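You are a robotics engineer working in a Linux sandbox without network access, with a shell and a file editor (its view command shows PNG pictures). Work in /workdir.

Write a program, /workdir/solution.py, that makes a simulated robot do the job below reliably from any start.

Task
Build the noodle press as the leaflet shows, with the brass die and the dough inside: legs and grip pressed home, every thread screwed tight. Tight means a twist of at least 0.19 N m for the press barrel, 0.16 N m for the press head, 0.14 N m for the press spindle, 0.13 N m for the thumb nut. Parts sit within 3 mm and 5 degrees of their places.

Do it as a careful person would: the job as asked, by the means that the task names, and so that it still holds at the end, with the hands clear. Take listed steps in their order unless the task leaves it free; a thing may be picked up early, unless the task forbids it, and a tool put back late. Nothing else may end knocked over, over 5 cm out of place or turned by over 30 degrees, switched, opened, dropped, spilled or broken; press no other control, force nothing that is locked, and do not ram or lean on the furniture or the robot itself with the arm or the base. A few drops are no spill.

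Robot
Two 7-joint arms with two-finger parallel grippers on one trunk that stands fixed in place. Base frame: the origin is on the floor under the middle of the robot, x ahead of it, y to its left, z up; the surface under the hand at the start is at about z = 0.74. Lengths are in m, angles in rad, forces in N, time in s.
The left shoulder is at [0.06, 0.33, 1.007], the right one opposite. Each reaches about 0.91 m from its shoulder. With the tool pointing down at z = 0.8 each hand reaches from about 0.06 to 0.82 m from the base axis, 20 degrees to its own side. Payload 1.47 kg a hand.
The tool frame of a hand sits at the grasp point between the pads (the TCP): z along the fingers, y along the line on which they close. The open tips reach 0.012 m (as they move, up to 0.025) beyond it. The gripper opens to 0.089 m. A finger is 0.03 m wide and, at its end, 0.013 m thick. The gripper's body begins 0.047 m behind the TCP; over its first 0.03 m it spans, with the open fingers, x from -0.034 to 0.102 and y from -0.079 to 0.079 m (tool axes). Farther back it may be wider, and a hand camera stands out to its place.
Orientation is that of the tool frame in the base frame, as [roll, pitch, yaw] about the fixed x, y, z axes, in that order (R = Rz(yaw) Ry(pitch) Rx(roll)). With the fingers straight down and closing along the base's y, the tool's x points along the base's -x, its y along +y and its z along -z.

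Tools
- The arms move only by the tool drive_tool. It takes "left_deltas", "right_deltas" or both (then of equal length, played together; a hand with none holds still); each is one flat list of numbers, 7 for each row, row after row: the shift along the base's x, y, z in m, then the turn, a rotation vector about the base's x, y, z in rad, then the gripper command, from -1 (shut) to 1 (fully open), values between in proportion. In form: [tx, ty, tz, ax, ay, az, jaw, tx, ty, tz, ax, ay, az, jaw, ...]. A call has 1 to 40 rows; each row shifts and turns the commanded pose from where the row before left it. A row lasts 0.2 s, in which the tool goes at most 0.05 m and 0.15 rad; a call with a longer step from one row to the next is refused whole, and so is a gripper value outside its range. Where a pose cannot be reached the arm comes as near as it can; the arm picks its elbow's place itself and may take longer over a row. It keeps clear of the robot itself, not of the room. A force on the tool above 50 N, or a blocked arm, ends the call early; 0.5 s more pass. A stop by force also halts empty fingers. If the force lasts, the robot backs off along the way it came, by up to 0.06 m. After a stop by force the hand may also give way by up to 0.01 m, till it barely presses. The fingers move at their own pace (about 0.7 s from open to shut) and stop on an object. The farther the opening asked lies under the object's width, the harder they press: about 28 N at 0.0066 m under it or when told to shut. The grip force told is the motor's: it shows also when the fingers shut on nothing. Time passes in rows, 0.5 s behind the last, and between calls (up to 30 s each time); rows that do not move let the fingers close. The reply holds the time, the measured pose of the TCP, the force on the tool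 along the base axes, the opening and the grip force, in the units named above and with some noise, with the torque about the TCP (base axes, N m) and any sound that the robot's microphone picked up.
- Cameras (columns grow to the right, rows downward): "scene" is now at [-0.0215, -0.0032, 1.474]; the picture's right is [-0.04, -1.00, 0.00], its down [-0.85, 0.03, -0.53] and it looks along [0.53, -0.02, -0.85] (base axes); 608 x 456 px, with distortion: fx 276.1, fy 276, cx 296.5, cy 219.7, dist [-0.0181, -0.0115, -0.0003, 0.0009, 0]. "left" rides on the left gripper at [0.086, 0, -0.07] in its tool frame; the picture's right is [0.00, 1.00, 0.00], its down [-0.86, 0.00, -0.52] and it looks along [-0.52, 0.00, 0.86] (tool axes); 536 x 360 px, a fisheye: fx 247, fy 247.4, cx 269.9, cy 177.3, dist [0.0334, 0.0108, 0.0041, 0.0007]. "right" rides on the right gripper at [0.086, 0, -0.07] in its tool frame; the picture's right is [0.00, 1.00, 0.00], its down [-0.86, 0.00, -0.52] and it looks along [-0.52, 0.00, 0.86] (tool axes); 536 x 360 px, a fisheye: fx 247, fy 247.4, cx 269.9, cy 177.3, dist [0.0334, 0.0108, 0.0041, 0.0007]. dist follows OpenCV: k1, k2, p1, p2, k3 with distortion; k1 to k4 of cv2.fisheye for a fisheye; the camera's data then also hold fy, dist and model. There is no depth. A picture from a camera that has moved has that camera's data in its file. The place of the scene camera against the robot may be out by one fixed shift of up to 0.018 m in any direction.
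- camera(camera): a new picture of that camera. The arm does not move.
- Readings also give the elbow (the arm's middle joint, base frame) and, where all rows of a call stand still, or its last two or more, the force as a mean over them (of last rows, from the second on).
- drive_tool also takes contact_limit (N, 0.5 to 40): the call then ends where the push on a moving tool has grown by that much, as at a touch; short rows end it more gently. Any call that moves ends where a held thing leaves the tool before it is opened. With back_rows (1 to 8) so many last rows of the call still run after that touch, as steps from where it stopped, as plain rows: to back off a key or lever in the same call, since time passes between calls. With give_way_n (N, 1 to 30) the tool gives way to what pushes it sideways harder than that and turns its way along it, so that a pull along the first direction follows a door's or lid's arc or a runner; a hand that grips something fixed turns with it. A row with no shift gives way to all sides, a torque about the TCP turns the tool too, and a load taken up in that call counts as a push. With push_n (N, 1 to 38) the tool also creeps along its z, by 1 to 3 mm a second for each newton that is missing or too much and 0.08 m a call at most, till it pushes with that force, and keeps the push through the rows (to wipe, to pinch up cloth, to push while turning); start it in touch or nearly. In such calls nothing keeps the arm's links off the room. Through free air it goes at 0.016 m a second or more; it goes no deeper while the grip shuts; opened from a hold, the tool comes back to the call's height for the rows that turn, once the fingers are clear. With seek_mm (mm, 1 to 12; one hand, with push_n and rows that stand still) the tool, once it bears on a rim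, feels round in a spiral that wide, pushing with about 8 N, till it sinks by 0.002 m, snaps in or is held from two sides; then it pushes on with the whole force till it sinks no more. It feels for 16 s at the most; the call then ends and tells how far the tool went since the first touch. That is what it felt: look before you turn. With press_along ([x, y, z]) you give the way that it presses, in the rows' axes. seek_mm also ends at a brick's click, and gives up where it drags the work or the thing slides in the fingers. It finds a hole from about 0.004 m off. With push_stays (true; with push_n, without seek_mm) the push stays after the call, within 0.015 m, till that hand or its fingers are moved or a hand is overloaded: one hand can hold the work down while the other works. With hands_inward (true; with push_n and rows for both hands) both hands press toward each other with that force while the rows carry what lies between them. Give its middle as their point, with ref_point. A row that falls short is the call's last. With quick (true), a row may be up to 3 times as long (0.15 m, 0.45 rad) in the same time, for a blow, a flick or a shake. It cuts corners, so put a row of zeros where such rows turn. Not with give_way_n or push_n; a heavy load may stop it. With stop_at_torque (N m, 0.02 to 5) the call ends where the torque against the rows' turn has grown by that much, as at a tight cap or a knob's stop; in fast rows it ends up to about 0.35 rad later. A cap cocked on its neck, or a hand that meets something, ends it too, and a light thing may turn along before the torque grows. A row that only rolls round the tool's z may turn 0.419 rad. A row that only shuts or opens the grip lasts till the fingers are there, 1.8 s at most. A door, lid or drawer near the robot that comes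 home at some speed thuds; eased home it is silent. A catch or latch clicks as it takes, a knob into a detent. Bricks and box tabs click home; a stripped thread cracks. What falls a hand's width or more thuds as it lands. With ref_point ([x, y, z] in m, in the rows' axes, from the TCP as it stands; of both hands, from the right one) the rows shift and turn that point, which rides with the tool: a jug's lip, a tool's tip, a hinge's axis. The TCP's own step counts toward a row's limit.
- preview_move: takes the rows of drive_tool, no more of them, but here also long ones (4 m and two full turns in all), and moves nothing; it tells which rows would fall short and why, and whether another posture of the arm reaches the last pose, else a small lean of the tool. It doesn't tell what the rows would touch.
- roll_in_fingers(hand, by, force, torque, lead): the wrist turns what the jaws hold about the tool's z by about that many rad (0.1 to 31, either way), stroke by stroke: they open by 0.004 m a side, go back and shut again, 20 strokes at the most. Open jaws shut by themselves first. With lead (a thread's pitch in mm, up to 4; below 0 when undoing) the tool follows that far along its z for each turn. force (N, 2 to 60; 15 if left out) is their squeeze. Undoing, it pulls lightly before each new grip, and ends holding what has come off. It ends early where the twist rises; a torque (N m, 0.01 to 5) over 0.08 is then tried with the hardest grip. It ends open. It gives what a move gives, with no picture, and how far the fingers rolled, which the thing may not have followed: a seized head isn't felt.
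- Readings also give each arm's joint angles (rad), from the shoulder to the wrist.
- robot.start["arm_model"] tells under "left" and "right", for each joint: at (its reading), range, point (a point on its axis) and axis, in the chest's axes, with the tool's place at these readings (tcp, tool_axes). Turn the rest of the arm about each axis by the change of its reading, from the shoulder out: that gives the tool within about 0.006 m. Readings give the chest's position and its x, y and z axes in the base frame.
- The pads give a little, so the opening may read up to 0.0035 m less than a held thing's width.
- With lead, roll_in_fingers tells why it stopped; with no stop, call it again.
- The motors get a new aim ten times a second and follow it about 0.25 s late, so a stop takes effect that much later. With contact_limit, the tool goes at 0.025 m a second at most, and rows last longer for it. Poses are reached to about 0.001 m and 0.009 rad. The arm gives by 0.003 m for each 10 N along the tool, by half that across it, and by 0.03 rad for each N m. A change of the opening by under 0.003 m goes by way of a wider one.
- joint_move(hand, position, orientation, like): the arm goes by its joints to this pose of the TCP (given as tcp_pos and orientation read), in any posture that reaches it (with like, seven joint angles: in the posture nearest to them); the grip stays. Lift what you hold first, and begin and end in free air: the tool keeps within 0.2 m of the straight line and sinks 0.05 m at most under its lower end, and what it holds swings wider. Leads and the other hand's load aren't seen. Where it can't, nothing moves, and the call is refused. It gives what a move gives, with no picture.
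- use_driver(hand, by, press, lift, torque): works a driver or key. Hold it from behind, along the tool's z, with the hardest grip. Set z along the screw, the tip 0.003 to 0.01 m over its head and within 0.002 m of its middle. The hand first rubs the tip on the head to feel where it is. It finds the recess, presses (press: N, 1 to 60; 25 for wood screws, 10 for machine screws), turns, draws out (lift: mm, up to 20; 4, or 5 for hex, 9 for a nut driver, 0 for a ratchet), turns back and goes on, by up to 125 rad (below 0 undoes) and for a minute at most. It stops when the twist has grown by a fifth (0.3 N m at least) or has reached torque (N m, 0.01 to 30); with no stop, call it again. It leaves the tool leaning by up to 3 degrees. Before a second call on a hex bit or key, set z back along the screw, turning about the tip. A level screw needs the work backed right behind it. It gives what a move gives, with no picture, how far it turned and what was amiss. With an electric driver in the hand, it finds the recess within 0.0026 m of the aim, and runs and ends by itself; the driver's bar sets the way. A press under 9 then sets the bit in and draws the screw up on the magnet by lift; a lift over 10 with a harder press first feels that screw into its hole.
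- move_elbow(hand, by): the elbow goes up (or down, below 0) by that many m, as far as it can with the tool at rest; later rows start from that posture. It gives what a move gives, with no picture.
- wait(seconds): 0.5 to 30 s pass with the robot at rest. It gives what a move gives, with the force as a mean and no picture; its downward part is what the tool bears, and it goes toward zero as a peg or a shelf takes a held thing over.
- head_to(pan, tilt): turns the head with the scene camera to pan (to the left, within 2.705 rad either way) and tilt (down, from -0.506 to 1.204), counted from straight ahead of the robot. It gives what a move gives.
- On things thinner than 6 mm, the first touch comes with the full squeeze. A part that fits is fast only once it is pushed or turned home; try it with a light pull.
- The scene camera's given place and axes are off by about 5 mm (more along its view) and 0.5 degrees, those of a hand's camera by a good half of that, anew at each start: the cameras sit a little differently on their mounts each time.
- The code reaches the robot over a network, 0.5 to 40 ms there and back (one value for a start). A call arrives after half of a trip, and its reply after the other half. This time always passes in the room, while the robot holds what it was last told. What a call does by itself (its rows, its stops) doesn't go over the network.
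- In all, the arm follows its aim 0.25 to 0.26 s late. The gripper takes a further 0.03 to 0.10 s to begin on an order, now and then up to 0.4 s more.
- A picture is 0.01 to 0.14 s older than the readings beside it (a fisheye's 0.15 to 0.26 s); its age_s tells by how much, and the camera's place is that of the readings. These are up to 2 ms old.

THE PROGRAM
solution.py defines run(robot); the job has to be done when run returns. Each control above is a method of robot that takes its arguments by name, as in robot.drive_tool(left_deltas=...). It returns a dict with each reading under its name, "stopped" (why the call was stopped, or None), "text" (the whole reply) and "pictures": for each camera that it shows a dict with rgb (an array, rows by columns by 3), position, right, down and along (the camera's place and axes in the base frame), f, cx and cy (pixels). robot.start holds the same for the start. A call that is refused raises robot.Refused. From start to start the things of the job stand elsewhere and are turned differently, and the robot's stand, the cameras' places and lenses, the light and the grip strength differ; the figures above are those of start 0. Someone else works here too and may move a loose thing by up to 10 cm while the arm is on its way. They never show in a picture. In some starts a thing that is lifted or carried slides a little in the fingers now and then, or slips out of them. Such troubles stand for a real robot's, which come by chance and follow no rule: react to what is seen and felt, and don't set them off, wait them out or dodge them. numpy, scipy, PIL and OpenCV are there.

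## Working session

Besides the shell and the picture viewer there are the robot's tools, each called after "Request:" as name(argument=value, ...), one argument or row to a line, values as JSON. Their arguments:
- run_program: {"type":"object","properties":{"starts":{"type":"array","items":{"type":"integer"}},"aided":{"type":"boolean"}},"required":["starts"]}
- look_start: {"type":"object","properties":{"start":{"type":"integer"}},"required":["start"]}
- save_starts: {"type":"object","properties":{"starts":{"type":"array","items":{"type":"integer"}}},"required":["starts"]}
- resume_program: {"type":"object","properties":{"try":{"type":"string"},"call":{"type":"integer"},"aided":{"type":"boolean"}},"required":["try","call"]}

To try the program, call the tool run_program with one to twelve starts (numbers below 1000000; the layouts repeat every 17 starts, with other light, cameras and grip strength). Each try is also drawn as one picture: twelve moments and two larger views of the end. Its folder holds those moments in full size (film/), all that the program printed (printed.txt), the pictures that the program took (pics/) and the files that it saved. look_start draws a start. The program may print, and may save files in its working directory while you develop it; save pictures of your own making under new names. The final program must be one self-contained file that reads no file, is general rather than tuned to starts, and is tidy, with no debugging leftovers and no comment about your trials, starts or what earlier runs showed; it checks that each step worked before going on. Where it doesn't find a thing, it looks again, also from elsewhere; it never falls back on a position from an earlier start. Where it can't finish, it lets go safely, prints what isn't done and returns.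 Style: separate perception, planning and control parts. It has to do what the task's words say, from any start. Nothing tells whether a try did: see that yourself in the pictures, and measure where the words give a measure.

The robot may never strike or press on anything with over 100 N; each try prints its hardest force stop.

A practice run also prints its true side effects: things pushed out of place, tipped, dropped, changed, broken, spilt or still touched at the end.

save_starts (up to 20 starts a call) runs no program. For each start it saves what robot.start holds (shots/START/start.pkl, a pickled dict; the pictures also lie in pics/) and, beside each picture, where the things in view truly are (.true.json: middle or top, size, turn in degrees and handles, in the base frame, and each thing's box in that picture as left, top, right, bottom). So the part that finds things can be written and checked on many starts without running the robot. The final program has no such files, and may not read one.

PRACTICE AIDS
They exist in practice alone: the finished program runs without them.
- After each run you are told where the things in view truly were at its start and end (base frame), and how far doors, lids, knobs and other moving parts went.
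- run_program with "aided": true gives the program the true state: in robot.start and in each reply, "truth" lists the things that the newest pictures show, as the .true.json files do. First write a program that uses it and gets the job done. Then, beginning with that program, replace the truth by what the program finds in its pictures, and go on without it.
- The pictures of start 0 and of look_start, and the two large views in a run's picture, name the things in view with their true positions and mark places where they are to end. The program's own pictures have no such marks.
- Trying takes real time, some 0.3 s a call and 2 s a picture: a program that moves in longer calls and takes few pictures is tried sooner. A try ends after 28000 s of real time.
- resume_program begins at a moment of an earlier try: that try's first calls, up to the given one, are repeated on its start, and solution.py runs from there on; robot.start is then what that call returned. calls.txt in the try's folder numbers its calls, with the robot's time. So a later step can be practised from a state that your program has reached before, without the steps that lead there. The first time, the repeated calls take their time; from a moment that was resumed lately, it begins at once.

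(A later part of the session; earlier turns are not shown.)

```bash
cd /workdir; cat src/20_vision.py src/50_arm.py
```

```text
# ======================================================================================
# PERCEPTION
# ======================================================================================

def tip_reach(opening):
    """How far the fingertips reach beyond the TCP at this opening."""
    return float(np.interp(opening, [0, 0.012, 0.025, 0.04, 0.055, 0.07, 0.089],
                           [0.0252, 0.0253, 0.0251, 0.0241, 0.0222, 0.0187, 0.0122]))


def finger_boxes(opening):
    """Boxes (low corner, high corner) of the fingers and the gripper's body, in the tool frame."""
    tip, inner = tip_reach(opening), opening / 2
    one_side = [((-0.0155, inner, tip - 0.046), (0.0155, inner + 0.0075, tip)),
                ((-0.009, inner, tip - 0.046), (0.009, inner + 0.013, tip - 0.008)),
                ((-0.015, inner + 0.001, -0.06), (0.015, inner + 0.036, tip - 0.044))]
    boxes = [(np.array(low), np.array(high)) for low, high in one_side]
    boxes += [(np.array([low[0], -high[1], low[2]]), np.array([high[0], -low[1], high[2]])) for low, high in boxes]
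    return boxes + [(np.array([-0.034, -0.058, -0.16]), np.array([0.036, 0.058, -0.045]))]


class Mount:
    """What is learnt about a hand camera."""

    def __init__(self):
        self.fix = Pose()       # the correction of its given pose, in its own axes
        self.green = None       # the board's colour as it shows it

    def balance(self, views):
        colours = np.vstack([view.colours()[::3, ::3].reshape(-1, 3) for view in views])
        colours = colours[(colours[:, 0] < -0.04) & (np.abs(colours[:, 1] + 0.17) < 0.2) & (colours[:, 2] > 3)]
        self.green = np.median(colours, 0)
        for _ in range(4):
            self.green = np.median(colours[(np.abs(colours - self.green) < [0.08, 0.08, 0.5]).all(1)], 0)


def lookalikes(colour):
    return next((group for group in LOOKALIKES if colour in group), {colour})


class View:
    """One picture of a hand camera."""

    def __init__(self, picture, tool, opening, mount):
        self.rgb, self.tool, self.opening, self.mount = picture["rgb"], tool, opening, mount
        axes = np.array([picture["right"], picture["down"], picture["along"]]).T
        self.given = Pose(picture["position"], Rotation.from_matrix(axes).as_matrix())
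        self.focal = np.array([picture["f"], picture["fy"]])
        self.centre = np.array([picture["cx"], picture["cy"]]) - 0.5     # pixels are counted from their middles here
        self.dist = np.array(picture["dist"])
        self.size = np.array(self.rgb.shape[1::-1])
        # Brightness and two colour differences, on a scale on which shade counts little.
        red, green, blue = np.moveaxis(np.sqrt(self.rgb.astype(np.float32) + 6), 2, 0)
        self.tone = np.dstack([0.3 * red + 0.55 * green + 0.15 * blue,
                               cv2.GaussianBlur(0.9 * (red - green), None, 0.6),
                               cv2.GaussianBlur(0.6 * ((red + green) / 2 - blue), None, 0.6)])

    @property
    def camera(self):
        return self.given @ self.mount.fix

    def _bend(self, angle):
        square = angle * angle
        k = self.dist
        return 1 + square * (k[0] + square * (k[1] + square * (k[2] + square * k[3])))

    def project(self, points):
        local = self.camera.local(points)
        off = np.hypot(local[..., 0], local[..., 1]) + 1e-12
        angle = np.minimum(np.arctan2(off, local[..., 2]), 1.5)
        return local[..., :2] * (angle * self._bend(angle) / off)[..., None] * self.focal + self.centre

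    def rays(self, pixels):
        flat = (np.asarray(pixels, float) - self.centre) / self.focal
        bent = np.linalg.norm(flat, axis=-1, keepdims=True) + 1e-12
        angle = bent
        for _ in range(8):
            angle = bent / self._bend(angle)
        return np.concatenate([flat / bent * np.sin(angle), np.cos(angle)], -1) @ self.camera.R.T

    def on_level(self, pixels, height):
        """Where the rays of these pixels meet the level at that height."""
        rays, eye = self.rays(pixels), self.camera.p
        return eye + rays * ((height - eye[2]) / np.minimum(rays[..., 2:], -1e-3))

    def sees(self, points, border=4):
        """Which points lie in the picture and are not behind the hand."""
        pixels = self.project(points)
        seen = ((pixels > border) & (pixels < self.size - 1 - border)).all(-1)
        seen &= np.linalg.norm((pixels - self.centre) / self.focal, axis=-1) < 1.08
        eye = self.tool.local(self.camera.p)
        ways = self.tool.local(points) - eye
        ways[np.abs(ways) < 1e-9] = 1e-9
        for low, high in finger_boxes(self.opening):
            a, b = (low - 0.0007 - eye) / ways, (high + 0.0007 - eye) / ways
            enter, leave = np.minimum(a, b).max(-1), np.maximum(a, b).min(-1)
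            seen &= ~((enter < leave) & (enter < 1) & (leave > 0))
        return seen

    def open_pixels(self):
        """1 where the picture shows the room, 0 where it shows the hand or the lens's rim."""
        pixels = np.stack(np.meshgrid(*[np.arange(1.5, size, 4) for size in self.size]), -1)
        seen = self.sees(self.camera.p + self.rays(pixels), 0).astype(np.float32)
        return cv2.resize(cv2.erode(seen, np.ones((3, 3))), tuple(self.size), interpolation=cv2.INTER_NEAREST)

    def colours(self):
        logs = np.log(cv2.GaussianBlur(self.rgb.astype(np.float32), None, 0.5) + 8)
        return np.dstack([logs[..., 0] - logs[..., 1], logs[..., 2] - logs[..., 1], logs.mean(2)])

    def chances(self):
        planes = np.moveaxis(self.colours() - self.mount.green, 2, 0).astype(np.float32)

        def density(share, means, spreads):
            squares = sum(((plane - mean) / spread) ** 2 for plane, mean, spread in zip(planes, means, spreads))
            return share / math.prod(spreads) * np.exp(-0.5 * squares)

        likelihoods = {name: sum(density(row[0], row[1:4], row[4:]) for row in rows) for name, rows in COLOURS.items()}
        chances = {}
        for colour, own in likelihoods.items():
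            rivals = sum(value for name, value in likelihoods.items() if name not in lookalikes(colour))
            chances[colour] = np.round(255 * own / (own + rivals + 1e-3)).astype(np.uint8)
        return chances

    def chance(self, colour):
        """For each pixel, the chance that it shows this material rather than one that looks different."""
        return self.chances[colour].astype(np.float32) / 255

    @staticmethod
    def sample(image, pixels, border=cv2.BORDER_REPLICATE):
        pixels = pixels.astype(np.float32)
        return cv2.remap(image, pixels[..., 0], pixels[..., 1], cv2.INTER_LINEAR, borderMode=border)


class Body:
    """A part at a pose."""

    def __init__(self, shape, pose, covers=()):
        self.shape, self.pose = shape, pose
        self.covers = list(covers)      # other bodies that may hide some of it
        self.support = 0.0              # how well the pictures' edges bear the pose out, 0 to 1
        self.shown = 0.0                # how much of its outline they showed
        self.sure = False               # whether the way it lies is beyond doubt
        self.threaded = False           # whether its thread has been turned in

    @property
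    def middle(self):
        return self.pose.apply(self.shape.middle)

    @property
    def top(self):
        return self.pose.apply([0, 0, self.shape.height])

    def points(self):
        return self.pose.apply(self.shape.surface())

    def visible(self, view, local):
        """Which of these points of the part the view shows."""
        points = self.pose.apply(local)
        seen = view.sees(points)
        eye = view.camera.p
        for body in [self] + self.covers:
            if seen.any():
                seen[seen] = ~body.shape.hides(body.pose.local(points[seen]), body.pose.local(eye))
        return seen

    def outline(self, view, coarse=1):
        """The points, tangents and weights of the edges that the view shows, in the part's frame."""
        points, tangents, weights, flanks = self.shape.samples(coarse)
        eye = self.pose.local(view.camera.p)
        x, y, radius, height, slope = flanks.T
        cos = (radius + slope * (eye[2] - height)) / (np.hypot(eye[0] - x, eye[1] - y) + 1e-9)
        grazed = np.abs(cos) < 0.98
        x, y, radius, height, slope, cos = (column[grazed] for column in (x, y, radius, height, slope, cos))
        for side in (-1, 1):
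            angle = np.arctan2(eye[1] - y, eye[0] - x) + side * np.arccos(cos)
            out = np.c_[np.cos(angle), np.sin(angle)]
            points = np.vstack([points, np.c_[x + radius * out[:, 0], y + radius * out[:, 1], height]])
            tangents = np.vstack([tangents, unit(np.c_[slope[:, None] * out, np.ones(len(x))])])
            weights = np.r_[weights, np.ones(len(x))]
        seen = self.visible(view, points)
        return points[seen], tangents[seen], weights[seen]


EDGE_LEVEL = 0.16       # a step in tone per pixel that counts as half an edge


def edge_strength(step):
    return step ** 2 / (step ** 2 + EDGE_LEVEL ** 2)


class Match:
    """The picture's edges next to a body's outline."""

    def __init__(self, view, body, outline, reach):
        local, tangents, weights = outline
        self.points = body.pose.apply(local)
        pixels = view.project(self.points)
        step = 1e-4
        slopes = (view.project(self.points[:, None] + step * np.eye(3)) - pixels[:, None]) / step
        along = np.einsum("nk,nkp->np", tangents @ body.pose.R.T, slopes)
        length = np.linalg.norm(along, axis=1) * body.shape.spacing
        along = unit(along)
        normals = np.c_[-along[:, 1], along[:, 0]]
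        self.slopes = np.einsum("nkp,np->nk", slopes, normals)     # pixels across the edge for a shift in space
        self.weights = weights * np.minimum(length, 3.0) / 3.0

        offsets = np.arange(-2.5 * reach - 1.5, 2.5 * reach + 1.6, 0.5)
        across = pixels[:, None] + offsets[:, None] * normals[:, None]
        tone = sum(view.sample(view.tone, across + side * along[:, None]) for side in (-1, 0, 1)) / 3
        steps = np.linalg.norm(tone[:, 3:] - tone[:, :-3], axis=2) / 1.5
        before, here, after = steps[:, :-2], steps[:, 1:-1], steps[:, 2:]
        peaks = (here >= before) & (here > after)
        where = offsets[1:-4] + 0.75 + 0.25 * (before - after) / np.minimum(before - 2 * here + after, -1e-6) * peaks
        strength = peaks * edge_strength(here)
        odds = strength * (0.5 + np.sqrt(here)) * np.exp(-0.5 * (where / reach) ** 2)
        total = odds.sum(1)
        self.offsets = (odds * where).sum(1) / (total + 1e-9)
        self.trust = total / (total + 0.35)
        self.agreement = (strength * np.exp(-0.5 * (where / 0.8) ** 2)).max(1)


def stiffness(shift, spin, axes=np.eye(3)):
    """The weight matrix that ties a pose to its guess, from the spreads expected along and about these axes."""
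    basis = np.kron(np.eye(2), axes)
    return basis @ np.diag(1 / np.r_[shift, spin] ** 2) @ basis.T


STANDING = stiffness([0.02, 0.02, 1e-5], [1e-4, 1e-4, 0.3])
TURNING = stiffness([0.0004, 0.0004, 0.0005], [1e-4, 1e-4, 0.5])
FREE = stiffness([0.01, 0.01, 0.005], [0.3, 0.3, 0.3])
MOUNT_TIE = stiffness([0.004] * 3, [0.006] * 3)


def refine(jobs, reaches=(4, 3, 2, 1.5, 1, 1, 0.8), mounts=(), coarse=1):
    """Fits poses, and camera mounts if given, to the pictures' edges, which are sought so many pixels far.

    A job is (bodies, views, tie): the bodies move as one, and the tie holds the first near the pose it came with.
    """
    guesses = [(bodies[0].middle, bodies[0].pose.R) for bodies, _, _ in jobs]
    size = 6 * (len(jobs) + len(mounts))
    outlines = {}
    for round_, reach in enumerate(reaches):
        matrix, pull = np.zeros((size, size)), np.zeros(size)
        for i, ((bodies, views, tie), (guessed, R)) in enumerate(zip(jobs, guesses)):
            own, middle = np.arange(6 * i, 6 * i + 6), bodies[0].middle
            matrix[np.ix_(own, own)] += tie
            pull[own] += tie @ np.r_[guessed - middle, rotvec(R @ bodies[0].pose.R.T)]
            for body in bodies:
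                agreed = body.shown = 0.0
                for view in views:
                    if round_ % 3 == 0:
                        outlines[body, view] = body.outline(view, coarse)
                    if len(outlines[body, view][0]) < 4:
                        continue
                    match = Match(view, body, outlines[body, view], reach)
                    agreed += match.weights @ match.agreement
                    body.shown += match.weights.sum()
                    rows, columns = np.c_[match.slopes, np.cross(match.points - middle, match.slopes)], own
                    if view.mount in mounts:
                        camera, j = view.camera, len(jobs) + mounts.index(view.mount)
                        rows = np.c_[rows, -match.slopes @ camera.R,
                                     -np.cross(match.points - camera.p, match.slopes) @ camera.R]
                        columns = np.r_[own, np.arange(6 * j, 6 * j + 6)]
                    weights = match.weights * match.trust / max(0.6, reach / 2) ** 2
                    matrix[np.ix_(columns, columns)] += rows.T @ (rows * weights[:, None])
                    pull[columns] += rows.T @ (weights * match.offsets)
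                body.support = agreed / (body.shown + 3.0)
        for j, mount in enumerate(mounts, len(jobs)):
            matrix[6 * j:6 * j + 6, 6 * j:6 * j + 6] += MOUNT_TIE
            pull[6 * j:6 * j + 6] -= MOUNT_TIE @ np.r_[mount.fix.p, rotvec(mount.fix.R)]
        steps = np.linalg.solve(matrix, pull).reshape(-1, 6)
        for (bodies, _, _), step in zip(jobs, steps):
            middle, axis = bodies[0].middle, bodies[0].pose.axis
            if not bodies[0].shape.period:
                step[3:] -= axis * (step[3:] @ axis)
            for body in bodies:
                body.pose = body.pose.turned(turn(step[3:]), middle).shifted(step[:3])
        for mount, step in zip(mounts, steps[len(jobs):]):
            mount.fix = mount.fix @ Pose(step[:3], turn(step[3:]))


def best_fit(body, poses, views, tie, reaches=(2, 1.5, 1, 0.8), coarse=1):
    """Fits the body from each of these poses; gives the fit that the edges bear out best."""
    tries = [Body(body.shape, pose, body.covers) for pose in poses]
    for attempt in tries:
        refine([([attempt], views, tie)], reaches, coarse=coarse)
    return max(tries, key=lambda attempt: attempt.support)


def spun(pose, period, count):
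    """So many poses, turned about the part's axis by even shares of a period."""
    return [pose @ Pose(R=yaw_turn(period * i / count)) for i in range(count)]
# ======================================================================================
# CONTROL
# ======================================================================================

WIDEST = 0.089
LOAD_GONE = "left the tool"     # the words by which a reply tells of a slip


class Refusal(Trouble):
    """The robot refused a call, and nothing moved."""


class Slip(Trouble):
    """A part has left the fingers."""

    def __init__(self, name, place):
        super().__init__(f"the {name} slipped out of the fingers")
        self.place = place


class Lost(Trouble):
    """A part cannot be found any more."""


def still(rows):
    return [np.zeros(6)] * rows


def creep(shift, step):
    """Rows of at most that length along a straight line."""
    count = max(1, math.ceil(np.linalg.norm(shift) / step))
    return [np.r_[np.asarray(shift) / count, 0, 0, 0]] * count


class Link:
    """The robot, with its newest readings."""

    def __init__(self, robot):
        self.robot, self.readings = robot, robot.start

    def call(self, control, **arguments):
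        try:
            reply = getattr(self.robot, control)(**arguments)
        except self.robot.Refused as refusal:
            raise Refusal(f"{control} was refused: {refusal}") from refusal
        if "time" in reply:
            self.readings = reply
        return reply


class Arm:
    """One arm with its gripper and camera."""

    def __init__(self, link, hand):
        self.link, self.hand = link, hand
        self.kinematics = Kinematics(link.robot.start, hand)
        self.mount = Mount()
        self.aim = self.pose           # the commanded pose, as far as it is known
        self.asked = self.opening      # the opening that the fingers were last told
        self.load = None               # the body in the fingers
        self.grip = None               # its pose in the tool frame
        self.snapped = False           # whether a snap was heard since the load was taken
        self.grasp = None              # the grasp by which it was taken
        self.side = 1 if hand == "left" else -1
        self.parking = Pose([0.33, 0.38 * self.side, 1.12], pointing_down(math.pi))
        self.parked_angles = self.kinematics.solve(self.parking)

    def read(self, name):
        return np.array(self.link.readings[f"{self.hand}_{name}"], float)

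    @property
    def pose(self):
        return Pose(self.read("tcp_pos"), Rotation.from_euler("xyz", self.read("orientation")).as_matrix())

    @property
    def opening(self):
        return float(self.read("opening"))

    @property
    def angles(self):
        return self.read("joint angles")

    @property
    def parked(self):
        return np.linalg.norm(self.pose.p - self.parking.p) < 0.03

    @property
    def load_pose(self):
        return self.pose @ self.grip

    def tool_for(self, pose):
        """The tool's pose at which the load has this one."""
        return pose @ self.grip.inverse()

    def act(self, control, **arguments):
        """Makes a call that moves this arm; gives the reason of a stop, or None."""
        reply = self.link.call(control, **arguments)
        self.aim = self.pose
        self.snapped |= "snap" in reply["text"].partition("heard:")[2].partition("\n")[0]
        if self.load and (LOAD_GONE in (reply["stopped"] or "") or self.opening < self.grasp.width - 0.006):
            name, self.load = self.load.shape.name, None
            raise Slip(name, self.load_pose.p)
        return reply["stopped"]

    def drive(self, steps, **options):
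        """Plays rows of (shift, turn); gives the reason of a stop, or None."""
        jaw = float(np.clip(2 * self.asked / WIDEST - 1, -1, 1))
        for first in range(0, len(steps), 40):
            rows = [float(value) for step in steps[first:first + 40] for value in (*step, jaw)]
            stopped = self.act("drive_tool", **{f"{self.hand}_deltas": rows}, **options)
            if stopped:
                return stopped
        return None

    def steps_through(self, poses, speed=1.0):
        """Rows along straight legs through these poses, starting and ending gently."""
        poses = [self.aim] + list(poses)
        shifts = [b.p - a.p for a, b in zip(poses, poses[1:])]
        turns = [rotvec(b.R @ a.R.T) for a, b in zip(poses, poses[1:])]
        marks = np.r_[0, np.cumsum([max(np.linalg.norm(s) / 0.047, np.linalg.norm(t) / 0.14, 1e-6) / speed
                                    for s, t in zip(shifts, turns)])]
        ramp = int(np.clip(math.ceil(2.2 * math.sqrt(marks[-1] * speed)), 1, 4))
        pace = np.convolve(np.ones(math.ceil(marks[-1])), np.hanning(ramp + 2)[1:-1])
        steps, last = [], poses[0]
        for mark in np.cumsum(pace) / pace.sum() * marks[-1]:
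            leg = min(np.searchsorted(marks, mark, "right"), len(shifts)) - 1
            share = (mark - marks[leg]) / (marks[leg + 1] - marks[leg])
            pose = Pose(poses[leg].p + share * shifts[leg], turn(share * turns[leg]) @ poses[leg].R)
            steps.append(np.r_[pose.p - last.p, rotvec(pose.R @ last.R.T)])
            last = pose
        return steps

    def glide(self, *poses, speed=1.0, rest=1):
        """Moves through these poses in free air."""
        stopped = self.drive(self.steps_through(poses, speed) + still(rest))
        if stopped and LOAD_GONE in stopped:        # a slip that is known already may be told once more
            stopped = self.drive(self.steps_through(poses, speed) + still(rest))
        if stopped:
            raise Trouble(f"the {self.hand} arm met something: {stopped}")
        # Each move ends a little off its aim, by chance; only a larger miss is a lasting one.
        miss = self.pose.p - poses[-1].p
        if np.linalg.norm(miss) < 0.002:
            self.aim = self.pose.shifted(-miss / 2)

    def swing_to(self, pose, angles):
        """Goes to a pose by the joints, which also puts the elbow back up."""
        stopped = self.act("joint_move", hand=self.hand, position=pose.p.tolist(), like=angles.tolist(),
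                           orientation=Rotation.from_matrix(pose.R).as_euler("xyz").tolist())
        if stopped:
            raise Trouble(f"the {self.hand} arm met something: {stopped}")

    def roll(self, angle, pitch, torque):
        """Turns the load about the tool's axis, stroke by stroke; gives the angle rolled and whether it is tight."""
        stopped = self.act("roll_in_fingers", hand=self.hand, by=angle, force=20, torque=torque,
                           lead=math.copysign(pitch, angle))
        self.asked = self.opening if angle > 0 else 0.0
        if stopped and "twist" not in stopped and angle > 0:
            raise Trouble(f"the turning was stopped: {stopped}")
        rolled = re.search(r"fingers rolled: (\S+)", self.link.readings["text"])
        return abs(float(rolled.group(1))) if rolled else 0.0, bool(stopped)

    def set_opening(self, width):
        self.asked = float(np.clip(width, 0, WIDEST))
        self.drive(still(1))

    def look(self):
        picture = self.link.call("camera", camera=self.hand)["pictures"][self.hand]
        return View(picture, self.pose, self.opening, self.mount)
```

```bash
cd /workdir; cat src/40_plan.py; cat rv.py xw.py xi.py devtail.py; cat g14.py g15.py; ls runs
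```

```text
# ======================================================================================
# PLANNING
# ======================================================================================

DOWN = np.diag([-1.0, 1.0, -1.0])      # fingers down, closing along y, the camera on the robot's side


def pointing_down(yaw):
    """The tool's orientation with the fingers down and the camera looking toward that bearing."""
    return yaw_turn(yaw) @ DOWN


class Kinematics:
    """An arm's joints. Postures are sought with the elbow up, in line with the hand, so it stays off the walls."""

    def __init__(self, start, hand):
        model = start["arm_model"][hand]
        self.zero, self.limits = np.array(model["at"]), np.array(model["range"])
        self.points, self.axes = np.array(model["point"]), unit(model["axis"])
        self.tool = Pose(model["tcp"], Rotation.from_matrix(np.array(model["tool_axes"]).T).as_matrix())
        self.chest = Pose(start["chest position"], np.array(start["chest axes"]).T)
        self.shoulder = self.chest.apply(self.points[0])

    def forward(self, angles):
        """The tool's pose, and each joint's place and axis."""
        R, p = self.chest.R, self.chest.p
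        points, axes = np.empty((7, 3)), np.empty((7, 3))
        for i in range(7):
            points[i], axes[i] = R @ self.points[i] + p, R @ self.axes[i]
            R = R @ turn(self.axes[i] * (angles[i] - self.zero[i]))
            p = points[i] - R @ self.points[i]
        return Pose(p, R) @ self.tool, points, axes

    def _first_guess(self, pose):
        wrist = pose.apply([0, 0, -0.2]) - self.shoulder
        bearing = math.atan2(wrist[1], wrist[0]) * np.sign(self.axes[0][2])
        stretch = np.clip((np.hypot(*wrist[:2]) - 0.25) / 0.45, 0, 1)
        angles = np.array([bearing, 1.3 * stretch - 0.4, 0, 2.7 - 1.6 * stretch, 0, 0.8 + 0.4 * stretch, 0])
        tool, _, axes = self.forward(angles)
        angles[6] = rotvec(swing(pose.axis, tool.axis) @ pose.R @ tool.R.T) @ axes[6]
        return angles

    def solve(self, pose, near=None):
        """The joint angles for a pose, or None where it is out of easy reach.

        With near, the posture follows on from that one, so the wrist does not unwind on the way.
        """
        angles = self._first_guess(pose) if near is None else np.array(near, float)
        free = [0, 1, 3, 4, 5, 6]
        for _ in range(40):
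            tool, points, axes = self.forward(angles)
            error = np.r_[pose.p - tool.p, 0.3 * cv2.Rodrigues(pose.R @ tool.R.T)[0].ravel()]
            if np.abs(error).max() < 2e-4:
                break
            jacobian = np.r_[np.cross(axes, tool.p - points).T, 0.3 * axes.T][:, free]
            step = jacobian.T @ np.linalg.solve(jacobian @ jacobian.T + 2e-4 * np.eye(6), error)
            angles[free] += step / max(1, np.abs(step).max() / 0.5)
        else:
            return None
        if near is None:
            angles[6] = wrap(angles[6])
        margins = np.array([0.1, 0.1, 0.1, 0.01, 0.1, 0.1, 0.12])
        within = (angles > self.limits[:, 0] + margins).all() and (angles < self.limits[:, 1] - margins).all()
        return angles if within and angles[3] > 0.75 else None


@functools.lru_cache(64)
def hand_boxes(opening):
    """Boxes round the whole hand with its camera, in the tool frame."""
    return finger_boxes(opening) + [(np.array([0.03, -0.025, -0.14]), np.array([0.104, 0.025, -0.048])),
                                    (np.array([-0.05, -0.05, -0.29]), np.array([0.05, 0.05, -0.16]))]


def box_distance(points, low, high):
    return np.linalg.norm(np.maximum(np.maximum(low - points, points - high), 0), axis=1)


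class Space:
    """The free room that one arm has among the things, the other arm and the walls."""

    LINK_RADIUS = 0.065
    MAST_ROOM, SHOULDER_ROOM = 0.135, 0.22      # round the head's mast and the other arm's shoulder

    def __init__(self, world, arm, other, other_angles, without):
        self.world, self.kinematics = world, arm.kinematics
        tool, joints, _ = other.kinematics.forward(other_angles)
        self.other_hand = tool.p
        self.posts = [(np.zeros(2), self.MAST_ROOM), (joints[0, :2], self.SHOULDER_ROOM)]
        chain = [joints[0] - 0.25 * UP, joints[1], joints[3], joints[5], joints[6], tool.apply([0.03, 0, -0.05])]
        spine = np.vstack([np.linspace(a, b, 10) for a, b in zip(chain, chain[1:])])
        shell = (spine[:, None] + 0.075 * np.vstack([np.eye(3), -np.eye(3)])).reshape(-1, 3)
        corners = world.board.pose.apply(box_corners(BOARD.low, BOARD.high - 1.5 * MM * UP)[[4, 5, 7, 6, 4]])
        rim = np.vstack([np.linspace(a, b, 200) for a, b in zip(corners, corners[1:])])
        self.cloud = np.vstack([world.clutter, shell, rim] +
                               [body.points() for body in world.bodies if body is not without])
        self.tree = cKDTree(self.cloud)
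        self._nearby = {}

    def nearby(self, point):
        """The points of the things that a hand with its middle at about this point may come close to."""
        cell = tuple(np.round(point / 0.04))
        if cell not in self._nearby:
            self._nearby[cell] = self.cloud[np.linalg.norm(self.cloud - 0.04 * np.array(cell), axis=1) < 0.26]
        return self._nearby[cell]

    def height(self, points):
        """The least height of these points over the board or the table."""
        return (points[:, 2] - TABLE - BOARD.height * self.world.on_board(points, -0.003)).min()

    def hand_height(self, tool, opening):
        return self.height(tool.apply(np.vstack([box_corners(*box) for box in hand_boxes(opening)])))

    def hand_gap(self, tool, opening, cloud=None):
        """The hand's distance from the things, told up to 0.05 m."""
        local = tool.local(self.nearby(tool.apply([0.02, 0, -0.13])) if cloud is None else cloud)
        local = local[((local > [-0.1, -0.13, -0.34]) & (local < [0.155, 0.13, 0.075])).all(1)]
        return min(box_distance(local, *box).min(initial=0.05) for box in hand_boxes(opening))

    def spine(self, angles):
        """Points along the forearm and the wrist."""
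        _, joints, _ = self.kinematics.forward(angles)
        return np.vstack([np.linspace(joints[3], joints[5], 8), np.linspace(joints[5], joints[6], 3)])

    def arm_gap(self, angles):
        """The distance of forearm and wrist from the things and from the walls beside and behind the table."""
        spine = self.spine(angles)
        walls = (np.array([0.42, 0.66]) - self.world.board.pose.local(spine)[:, :2]).min()
        return min(self.tree.query(spine, distance_upper_bound=0.2)[0].min(), walls) - self.LINK_RADIUS

    def trunk_gap(self, angles):
        """How far forearm and wrist stay outside the room that the robot keeps free round itself."""
        spine = self.spine(angles)[:, :2]
        return min(np.linalg.norm(spine - place, axis=1).min() - radius for place, radius in self.posts)

    def gap(self, tool, angles, opening, load=None):
        """The least distance of arm, hand and load (points in the tool frame) from anything."""
        gap = min(self.hand_gap(tool, opening), self.hand_height(tool, opening), self.arm_gap(angles))
        if load is None:
            return gap
        points = tool.apply(load)
        return min(gap, self.height(points), self.tree.query(points, distance_upper_bound=0.05)[0].min())


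"""replay of recorded views"""
from ds import *
import glob as _g
SH={s.name:s for s in LOOSE_PARTS+[RACK,BOARD]}
class Rec:
    def __init__(s,run,S):
        d=pickle.load(open(f'/workdir/runs/{run:03d}_start{S}/rec.pkl','rb')); s.d=d; s.rec=d['rec']; s.M={}
        for h,(p,R,g) in d['mounts'].items(): m=s.M[h]=Mount(); m.fix=Pose(p,R); m.green=g
    def view(s,n):
        r=s.rec[n]; p=dict(r['pic']); p['rgb']=cv2.imdecode(p['rgb'],1); v=View(p,Pose(r['p'],r['R']),r['opening'],s.M[r['hand']]); v.n=n; return v
    def world(s,n):
        def B(x):
            b=Body(SH[x[0]],Pose(x[1],x[2])); b.sure=x[3]; return b
        d=s.rec[n]['world']; w=World.__new__(World); w.board=B(d['board']); w.rack=B(d['rack']); w.press=[B(x) for x in d['press']]; w.loose=[B(x) for x in d['loose']]; w.clutter=s.d['clutter']; return w
    def load(s,n):
        l=s.rec[n]['load']; return l and Body(SH[l[0]],Pose(l[1],l[2]))
    def true(s,n,shape,near=None):
        ts=[t for t in s.rec[n]['truth'] if NAMES.get(t['name']) is shape]
        return true_body(min(ts,key=lambda t:0 if near is None else np.linalg.norm(near-t['centre'])))
# ---- logging wrapper
REC=[]; TRUTH={}; S=dict(b=None,n=0)
def now(): return '%4.0f'%S['b'].link.readings['time']
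def note_truth(r):
    for t in r.get('truth') or ():
        k=t['name']
        if k=='press leg':
            old=[u for u in TRUTH.get(k,[]) if np.linalg.norm(np.array(u['centre'])-t['centre'])>0.02]; TRUTH[k]=(old+[t])[-5:]
        else: TRUTH[k]=[t]
def vs(body,pose=None):
    pose=pose or body.pose; sh=body.shape
    ts=[t for k,l in TRUTH.items() if NAMES.get(k) is sh for t in l]
    if not ts: return ''
    def err(t):
        yaw=math.radians(t['yaw'])+math.pi/2*(sh in (BASE,COLLAR))
        if sh is COLLAR: return pose.p-(np.array(t['centre'])-yaw_turn(yaw)@((sh.low+sh.high)/2))
        return pose.apply((sh.low+sh.high)/2)-t['centre']
    t=min(ts,key=lambda t:np.linalg.norm(err(t))); s=f"err{(err(t)*1e3).round(1)} tilt {math.degrees(pose.tilt):.0f}/{t['tilt']}"
    if sh.period: s+=f" dyaw {math.degrees(wrap(pose.yaw-math.radians(t['yaw'])-math.pi/2*(sh in (BASE,COLLAR)),sh.period)):.1f}"
    return s
def snap(b): return (b.shape.name,b.pose.p.copy(),b.pose.R.copy(),b.sure)
def wsnap():
    w=S['b'].world
    return w and dict(board=snap(w.board),rack=snap(w.rack),press=[snap(b) for b in w.press],loose=[snap(b) for b in w.loose])
def dump():
    w=S['b'].world
    pickle.dump(dict(rec=REC,clutter=w and w.clutter,mounts={a.hand:(a.mount.fix.p,a.mount.fix.R,a.mount.green) for a in S['b'].arms}),open('rec.pkl','wb'))
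def wrapm(cls,name,after=None,before=None):
    f=getattr(cls,name)
    def g(*a,**k):
        if before: before(*a,**k)
        r=f(*a,**k)
        if after: after(r,*a,**k)
        return r
    setattr(cls,name,g)
def after_call(r,link,control,**k):
    S['n']+=1; note_truth(r)
    if r.get('time',0)>S.get('limit',1700): raise SystemError('dev time limit')
    if control=='camera': S['pic']=r['pictures'][k['camera']]; return
    h=k.get('hand') or ('left' if 'left_deltas' in k else 'right'); o={x:y for x,y in k.items() if x not in('left_deltas','right_deltas','hand','position','orientation','like')}
    txt=' | '.join(x for x in said(r).split(' | ') if x.strip())
    if o or txt: log('     ',now(),'#%d'%S['n'],control[:5],h[0],o,'p',np.array(r[h+'_tcp_pos']).round(4).tolist(),'F',r[h+'_contact_force'],'w',r[h+'_opening'],txt.replace('the force on the tool changed by as much as was asked','touch')[:230])
wrapm(Link,'call',after_call)
def after_look(v,arm):
    v.n=len(REC); p=dict(S['pic']); p['rgb']=cv2.imencode('.png',p['rgb'])[1]
    REC.append(dict(hand=arm.hand,pic=p,p=v.tool.p,R=v.tool.R,opening=v.opening,truth=[t for l in TRUTH.values() for t in l],world=wsnap(),load=arm.load and (arm.load.shape.name,arm.load_pose.p,arm.load_pose.R),time=S['b'].link.readings['time'],where=[f.name for f in traceback.extract_stack()[-7:-2]]))
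wrapm(Arm,'look',after_look)
N=lambda views:'v'+','.join(str(v.n) for v in views) if len(views)<5 else f'v{views[0].n}..{views[-1].n}'
def after_find(r,s,shapes):
    log('  ',now(),'FIND',N(s.views),[x.name for x in shapes] if len(shapes)<5 else len(shapes),'->',len(r))
    for b in r:
        if len(r)<5 or not b.sure: log('       ',b.shape.name,'s%.2f'%b.support,b.middle,'sure' if b.sure else '',vs(b))
wrapm(Search,'find',after_find)
wrapm(World,'confirm',lambda r,w,b,v:(len(v)<5 or not r) and log('  ',now(),'confirm',N(v),b.shape.name,r,'s%.2f'%b.support,vs(b)))
wrapm(World,'locate_press',lambda r,w,v,h=():log('  ',now(),'press',N(v),r,'s%.2f'%w.press[0].support,vs(w.press[0])))
wrapm(World,'measure_fitted',lambda r,w,b,st,v:log('  ',now(),'fitted',N(v),b.shape.name,'s%.2f shown %.0f'%(r.support,r.shown),'dz%.1f'%((r.middle-b.middle)[2]*1e3),'tilt%.0f'%math.degrees(r.pose.tilt),vs(r)))
wrapm(World,'measure_turn',lambda r,w,b,v,o:log('  ',now(),'turn',N(v),b.shape.name,vs(b)))
def dpose(a,b): return '%s %s'%(((a.p-b.p)*1e3).round(1),np.degrees(rotvec(a.R@b.R.T)).round(1))
_mg=measure_grip; _bf=best_fit
def best_fit(*a,**k):
    r=_bf(*a,**k); S.setdefault('fits',[]).append(r); return r
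def measure_grip(body,grip,view,keen):
    S['fits']=[]; g=_mg(body,grip,view,keen); f=max(S['fits'],key=lambda f:f.support)
    log('  ',now(),'held',N([view]),'s%.2f'%f.support,dpose(view.tool.inverse()@f.pose,grip),'nom',vs(Body(body.shape,view.tool@grip)),*(('SLID',vs(Body(body.shape,view.tool@g))) if g is not grip else ()))
    return g
wrapm(World,'calibrate',lambda r,w,v,*a:log('  ',now(),'cal',*[f"{(a.mount.fix.p*1e3).round(1)}" for a in S['b'].arms],vs(w.press[0])))
def before_approach(b,m):
    g=m.grasp; log(now(),'#%d'%S['n'],'==',m.body.shape.name,m.arm.hand,'final' if m.final else 'RELAY','c%.1f'%m.cost,'lean%.0f'%math.degrees(g.lean),'depth%.0f aside%.0f'%(g.kind[3]*1e3,g.kind[4]*1e3),m.body.middle,'->',m.target.p,'real %.0f'%(time.time()-T0))
wrapm(Builder,'approach',None,before_approach)
wrapm(Builder,'close_on',lambda r,b,m:log('  ',now(),'closed w%.1f'%(m.arm.opening*1e3),'grip',((m.arm.grip.p-m.grasp.tool.inverse().p)*1e3).round(1)))
wrapm(Builder,'carry_out',lambda *a:dump())
_print=print
def print(*a):
    log(now(),'!!',*a); _print(*a); S['tr']=S.get('tr',0)+1
    if S['tr']>4: raise SystemError('dev trouble limit')
def run(robot):
    S['b']=b=Builder(robot); note_truth(robot.start)
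    try: b.build()
    except Exception: log(traceback.format_exc()); _print('CRASH')
    finally: dump(); log('END',now(),'real %.0f'%(time.time()-T0))
# ---- fault injection (development only)
S['limit']=2600
def plan_faults():
    n=int(os.getcwd().split('start')[-1]); rng=np.random.default_rng(n)
    S['rng']=rng; S['drops']=set(int(i) for i in rng.choice(14,4,replace=False)); S['fake']=int(rng.integers(0,14)) if n%3==0 else -1; S['tr']=-10
    log('faults',[STEPS[i].shape.name for i in sorted(S['drops'])],S['fake'])
def before_step(b,step):
    if 'rng' not in S: plan_faults()
    S['step']=STEPS.index(step)
wrapm(Builder,'carry_out',None,before_step)
def after_take(r,b,move,step):
    if S['step']==S['fake']:
        S['fake']=-1; p=b.world.press[0].pose; a=S['rng'].uniform(0,6.28)
        b.world.move_press(Pose(p.p+0.04*np.array([math.cos(a),math.sin(a),0]),yaw_turn(p.yaw+0.3))); log(now(),'!! FAKE press shift')
wrapm(Builder,'take',after_take)
_drive=Arm.drive
def drive(self,steps,**o):
    if self.load and not o and len(steps)>10 and S.get('step') in S.get('drops',()) and any(f.name=='move' for f in traceback.extract_stack()):
        S['drops'].discard(S['step']); k=int(S['rng'].integers(2,max(3,len(steps)-5)))
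        while k>30: _drive(self,steps[:20]); steps=steps[20:]; k-=20
        jaw=2*min(WIDEST,self.grasp.width+0.02)/WIDEST-1
        rows=[float(x) for i,s in enumerate(steps[:k+4]) for x in (*s,-1 if i<k else jaw)]
        name,self.load=self.load.shape.name,None
        self.act('drive_tool',**{self.hand+'_deltas':rows}); self.asked=0.0; _drive(self,still(1)); log(now(),'!! INJECTED drop',name,k,len(steps),self.pose.p)
        raise Slip(name,self.load_pose.p)
    return _drive(self,steps,**o)
Arm.drive=drive
# ---- dev helpers
import time,pickle,traceback,os,json
T0=time.time()
np.set_printoptions(precision=3,suppress=True,linewidth=200)
def log(*a):
    with open('log.txt','a') as f: f.write(' '.join(map(str,a))+'\n')
NAMES={'press base':BASE,'noodle dish':DISH,'three-armed collar':COLLAR,'brass die':DIE,'rice dough':DOUGH,'piston':PISTON,'crank':CRANK,'press leg':LEG,'press barrel':BARREL,'press head':HEAD,'press spindle':SPINDLE,'thumb nut':NUT,'wooden grip':GRIP,'steel die':STEEL_DIE}
def said(l):
    return ' | '.join(x.split('; the commanded')[0] for x in l['text'].split('\n') if not x.startswith(('time','left_','right_','chest','head pan','left joints','right joints')))
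from rv import *
def flip(b): return b.pose.turned(turn(math.pi*unit(np.cross(b.pose.axis,[0.1,0.2,1]))),b.middle)
data=[]
# (run,start,views,world index,near place or load,flipped)
for run,S,ns,wn,fl in ((28,65,[36],None,1),(28,65,[35],35,1),(28,65,[58],None,0),(28,65,[61],None,1),(28,65,[57],57,0),(28,65,[60],60,1),(28,65,[54,55,56],60,1),(28,65,[50,51,52],57,0),(28,65,[19,20,21],35,1),
      (28,54,[47],47,0),(28,54,[44,45,46],47,0),(28,54,[48],None,0),(28,54,[31],31,0),(28,54,[28,29,30],31,0),(28,60,[35],35,0),(28,60,[32,33,34],35,0),(28,60,[36],None,0),(28,65,[18],18,0),(28,57,[25],25,0),(28,60,[25],25,0),(28,60,[22,23,24],25,0)):
    R=Rec(run,S); vs=[R.view(n) for n in ns]
    if wn is None: b=R.load(ns[0]); w=R.world(ns[0])
    else:
        w=R.world(wn); t=R.view(wn).tool; b=min(w.loose_parts(LEG),key=lambda b:np.linalg.norm(np.cross(b.middle-t.p,t.axis)))
    w.cover([b]); 
    data.append(((S,ns),vs,flip(b) if fl else b.pose,b.covers))
def prof(rt=4.6,lt=15,rf=9.3,zf=18.6,rs=7.9,z1=20,z2=69,z3=70,rg=9.2,zg=74.9,rp=3.8,zp=86,rq=2.2,zq=89.7,z0=0):
    return [(0,z0),(rt,z0,1),(rt,lt),(rf,lt,1),(rf,zf,0.3),(rs,z1),(rs,z2),(rg,z3),(rg,zg,1.5),(rp,zg,0.5),(rp,zp),(rq,zq,1),(0,zq)]
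def fit(sh,pose,vs,cov):
    b=Body(sh,pose,cov); refine([([b],vs,FREE)],(2.5,2,1.5,1.5,1,0.8)); return b
if __name__=='__main__':
    from multiprocessing import Pool
    def score(kw):
        sh=Shape('leg','brass',[Lathe(prof(**kw))]); return np.mean([fit(sh,p,vs,c).support for _,vs,p,c in data])
    base={}
    with Pool(2) as P:
      for key,vals in (('rt',(4.6,4.9,5.2,5.5)),('rp',(3.4,3.6,3.8,4)),('lt',(14,15,16)),('rq',(1.6,2.2,2.8)),('zp',(84,86,87.5)),('zq',(89,89.7,90.5)),('rf',(9,9.3,9.6)),('rg',(8.9,9.2,9.5)),('rs',(7.7,7.9,8.1,8.3)),('z1',(20,22,24)),('z2',(65,67,69)),('zf',(17.5,18.6,19.6)),('z3',(70,71.5,72.2)),('zg',(74,74.9,75.8)),('rt',(4.6,4.8,5,5.2))):
        r=P.map(score,[{**base,key:x} for x in vals]); base[key]=vals[int(np.argmax(r))]; print(key,vals,np.round(r,3))
    print(base)
    for kw in {},base:
        sh=Shape('leg','brass',[Lathe(prof(**kw))])
        for k,vs,p,c in data:
            a=fit(sh,p,vs,c); b=fit(sh,flip(a),vs,c); print(k,'%.2f %.2f'%(a.support,a.support-b.support),end='; ')
        print()
from rv import *
from multiprocessing import Pool
def flip(b): return b.pose.turned(turn(math.pi*unit(np.cross(b.pose.axis,[0.1,0.2,1]))),b.middle)
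def job(a):
    R=Rec(*a); out=[]
    for n,r in enumerate(R.rec):
        if 'approach' in r['where'][-2:]:
            v=R.view(n); w=R.world(n)
            b=min(w.loose,key=lambda b:np.linalg.norm(np.cross(b.middle-v.tool.p,v.tool.axis)))
            if not w.confirm(b,[v]): continue
            w.cover([b]); s=[best_fit(b,[p],[v],PROPPED,(2.5,2,1.5,1,0.8)).support for p in (b.pose,flip(b))]
            out.append((b.shape.name,round(s[1]-s[0],2),a,n,round(s[0],2),round(math.degrees(b.pose.tilt)),R.true(n,b.shape,b.middle).t['tilt']))
    return out
jobs=[(int(d[5:8]),int(d.split('start')[1])) for d in glob.glob('runs/02[5-8]_start*') if glob.glob(d+'/rec.pkl')]
with Pool(2) as p: res=sum(p.map(job,jobs),[])
for name in sorted({r[0] for r in res}):
    rs=sorted([r for r in res if r[0]==name],key=lambda r:-r[1]); print(name,len(rs),'median',np.median([r[1] for r in rs]),*[r[1:] for r in rs[:4]])
002_start15
003_start0
004_start0
005_start0
006_start0
007_start0
008_start1
008_start15
008_start6
008_start9
009_start12
009_start13
009_start16
009_start5
010_start1
010_start12
010_start16
010_start3
010_start5
011_start12
011_start16
012_start12
012_start16
013_start12
013_start16
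014_start16
014_start24
014_start33
014_start7
015_start102
015_start103
015_start104
015_start105
015_start107
015_start108
015_start111
015_start113
015_start115
015_start116
016_start12
017_start12
018_start8
019_start8
020_start0
020_start1
020_start12
020_start2
020_start3
020_start4
020_start6
020_start9
021_start16
022_start16
023_start0
023_start16
023_start2
023_start3
023_start4
023_start7
024_start3
025_start18
025_start19
025_start20
025_start21
025_start23
025_start26
025_start30
025_start31
026_start22
026_start25
026_start27
026_start28
026_start29
026_start32
026_start34
026_start36
026_start41
026_start50
027_start37
027_start39
027_start42
027_start45
027_start46
027_start47
027_start51
027_start53
028_start52
028_start54
028_start55
028_start57
028_start58
028_start60
028_start61
028_start65
```

```bash
cd /workdir; cat an.py | head -40; for d in runs/02[0-8]_start*; do f=$d/log.txt; [ -f $f ] || f=$(find $d -name log.txt | head -1); grep -H -E "left the tool" $f | grep -v INJ | sed -e 's/drive_//' | cut -c1-200; done | head -60
```

```text
import sys,re,glob
run=int(sys.argv[1])
for d in sorted(glob.glob(f'runs/{run:03d}_*')):
    if len(sys.argv)>2 and d.split('start')[1] not in sys.argv[2:]: continue
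    print('##',d); name=''
    try: L=open(d+'/log.txt').read().split('\n')
    except: continue
    for l in L:
        l=re.sub(r'\s+',' ',l)
        m=re.search(r'== (.*?) (left|right) (\w+)',l)
        if m: name=m.group(1)
        big=False
        e=re.search(r'(fitted|confirm|press|turn) v.*err\[([^\]]*)\]',l)
        if e and max(abs(float(x)) for x in e.group(2).split())>1.8: big=True
        t=re.search(r'fitted.* tilt \d+/(\d+)',l)
        if t and int(t.group(1))>3 and name!='crank': big=True
        if big or re.search(r'!!|False|seek_mm|heard: (?!snap|click)|RELAY|out of reach|FIND v(?!0)|END|Traceback|force',l.replace("'force'",'')) or 'SLID' in l and name!='dish':
            print('  ',name,'|',l[:190])
runs/025_start18/log.txt:       818 #278 drive l {} p [0.3721, 0.22, 0.9593] F [-0.3, 0.6, 0.7] w 0.0003 stopped in row 8 (left hand): the held thing left the tool
runs/025_start21/log.txt:      1001 #396 drive r {} p [0.5922, -0.1891, 1.0559] F [0.3, 2.6, 0.3] w 0.0002 heard: thud | stopped in row 23 (right hand): the held thing left the tool
runs/025_start30/log.txt:       463 #209 drive r {} p [0.558, -0.2031, 0.8222] F [-0.4, -0.3, 0.3] w 0.0 stopped in row 3 (right hand): the held thing left the tool
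runs/025_start30/log.txt:       464 #210 drive r {} p [0.5577, -0.2033, 0.8221] F [-0.6, -0.5, 0.4] w 0.0 stopped in row 1 (right hand): the held thing left the tool
runs/025_start30/log.txt: 464 !! Fitting the head: the right arm met something: stopped in row 1 (right hand): the held thing left the tool; the commanded pose is now the measured one.
runs/026_start34/log.txt:       455 #198 drive r {} p [0.4137, -0.3958, 0.9793] F [0.8, 2.6, -0.4] w 0.0 heard: thud | stopped in row 10 (right hand): the held thing left the tool
runs/027_start39/log.txt:       269 #142 drive r {} p [0.5884, -0.0447, 0.9481] F [-1.6, 2.2, 0.3] w 0.0 heard: thud | stopped in row 15 (right hand): the held thing left the tool
runs/027_start39/log.txt:       486 #230 drive l {} p [0.7096, 0.0866, 0.8228] F [0.0, -0.2, -0.2] w 0.0002 stopped in row 1 (left hand): the held thing left the tool
runs/027_start42/log.txt:       435 #184 drive r {} p [0.5881, -0.0966, 0.8236] F [-0.7, 0.4, 0.4] w 0.0 stopped in row 1 (right hand): the held thing left the tool
runs/028_start54/log.txt:       235 #110 drive l {} p [0.3439, -0.0499, 0.8805] F [-1.4, -0.3, -0.4] w 0.0 stopped in row 9 (left hand): the held thing left the tool
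runs/028_start54/log.txt:       484 #240 drive l {} p [0.4291, 0.0176, 0.9515] F [0.3, -0.2, 0.0] w 0.0 stopped in row 10 (left hand): the held thing left the tool
runs/028_start57/log.txt:       682 #312 drive r {} p [0.4613, -0.2239, 0.8221] F [-0.2, 0.5, 0.1] w 0.0001 stopped in row 1 (right hand): the held thing left the tool
runs/028_start57/log.txt:      1269 #482 drive r {} p [0.5845, -0.0421, 0.8085] F [-0.2, -0.1, 1.0] w 0.0 stopped in row 1 (right hand): the held thing left the tool
runs/028_start61/log.txt:       295 #153 drive l {} p [0.4448, 0.1171, 0.9199] F [-0.9, 0.0, -0.5] w 0.0 stopped in row 8 (left hand): the held thing left the tool
runs/028_start61/log.txt:       519 #241 drive r {} p [0.4756, 0.0064, 0.9912] F [-1.1, 0.6, 0.4] w 0.0 heard: thud | stopped in row 14 (right hand): the held thing left the tool
runs/028_start65/log.txt:       527 #248 drive l {} p [0.4465, 0.3899, 0.9142] F [-0.1, 0.2, 0.3] w 0.0 stopped in row 8 (left hand): the held thing left the tool
runs/028_start65/log.txt:       794 #385 drive l {} p [0.3606, 0.3619, 0.8119] F [0.5, 0.3, 0.3] w 0.0001 stopped in row 3 (left hand): the held thing left the tool
```

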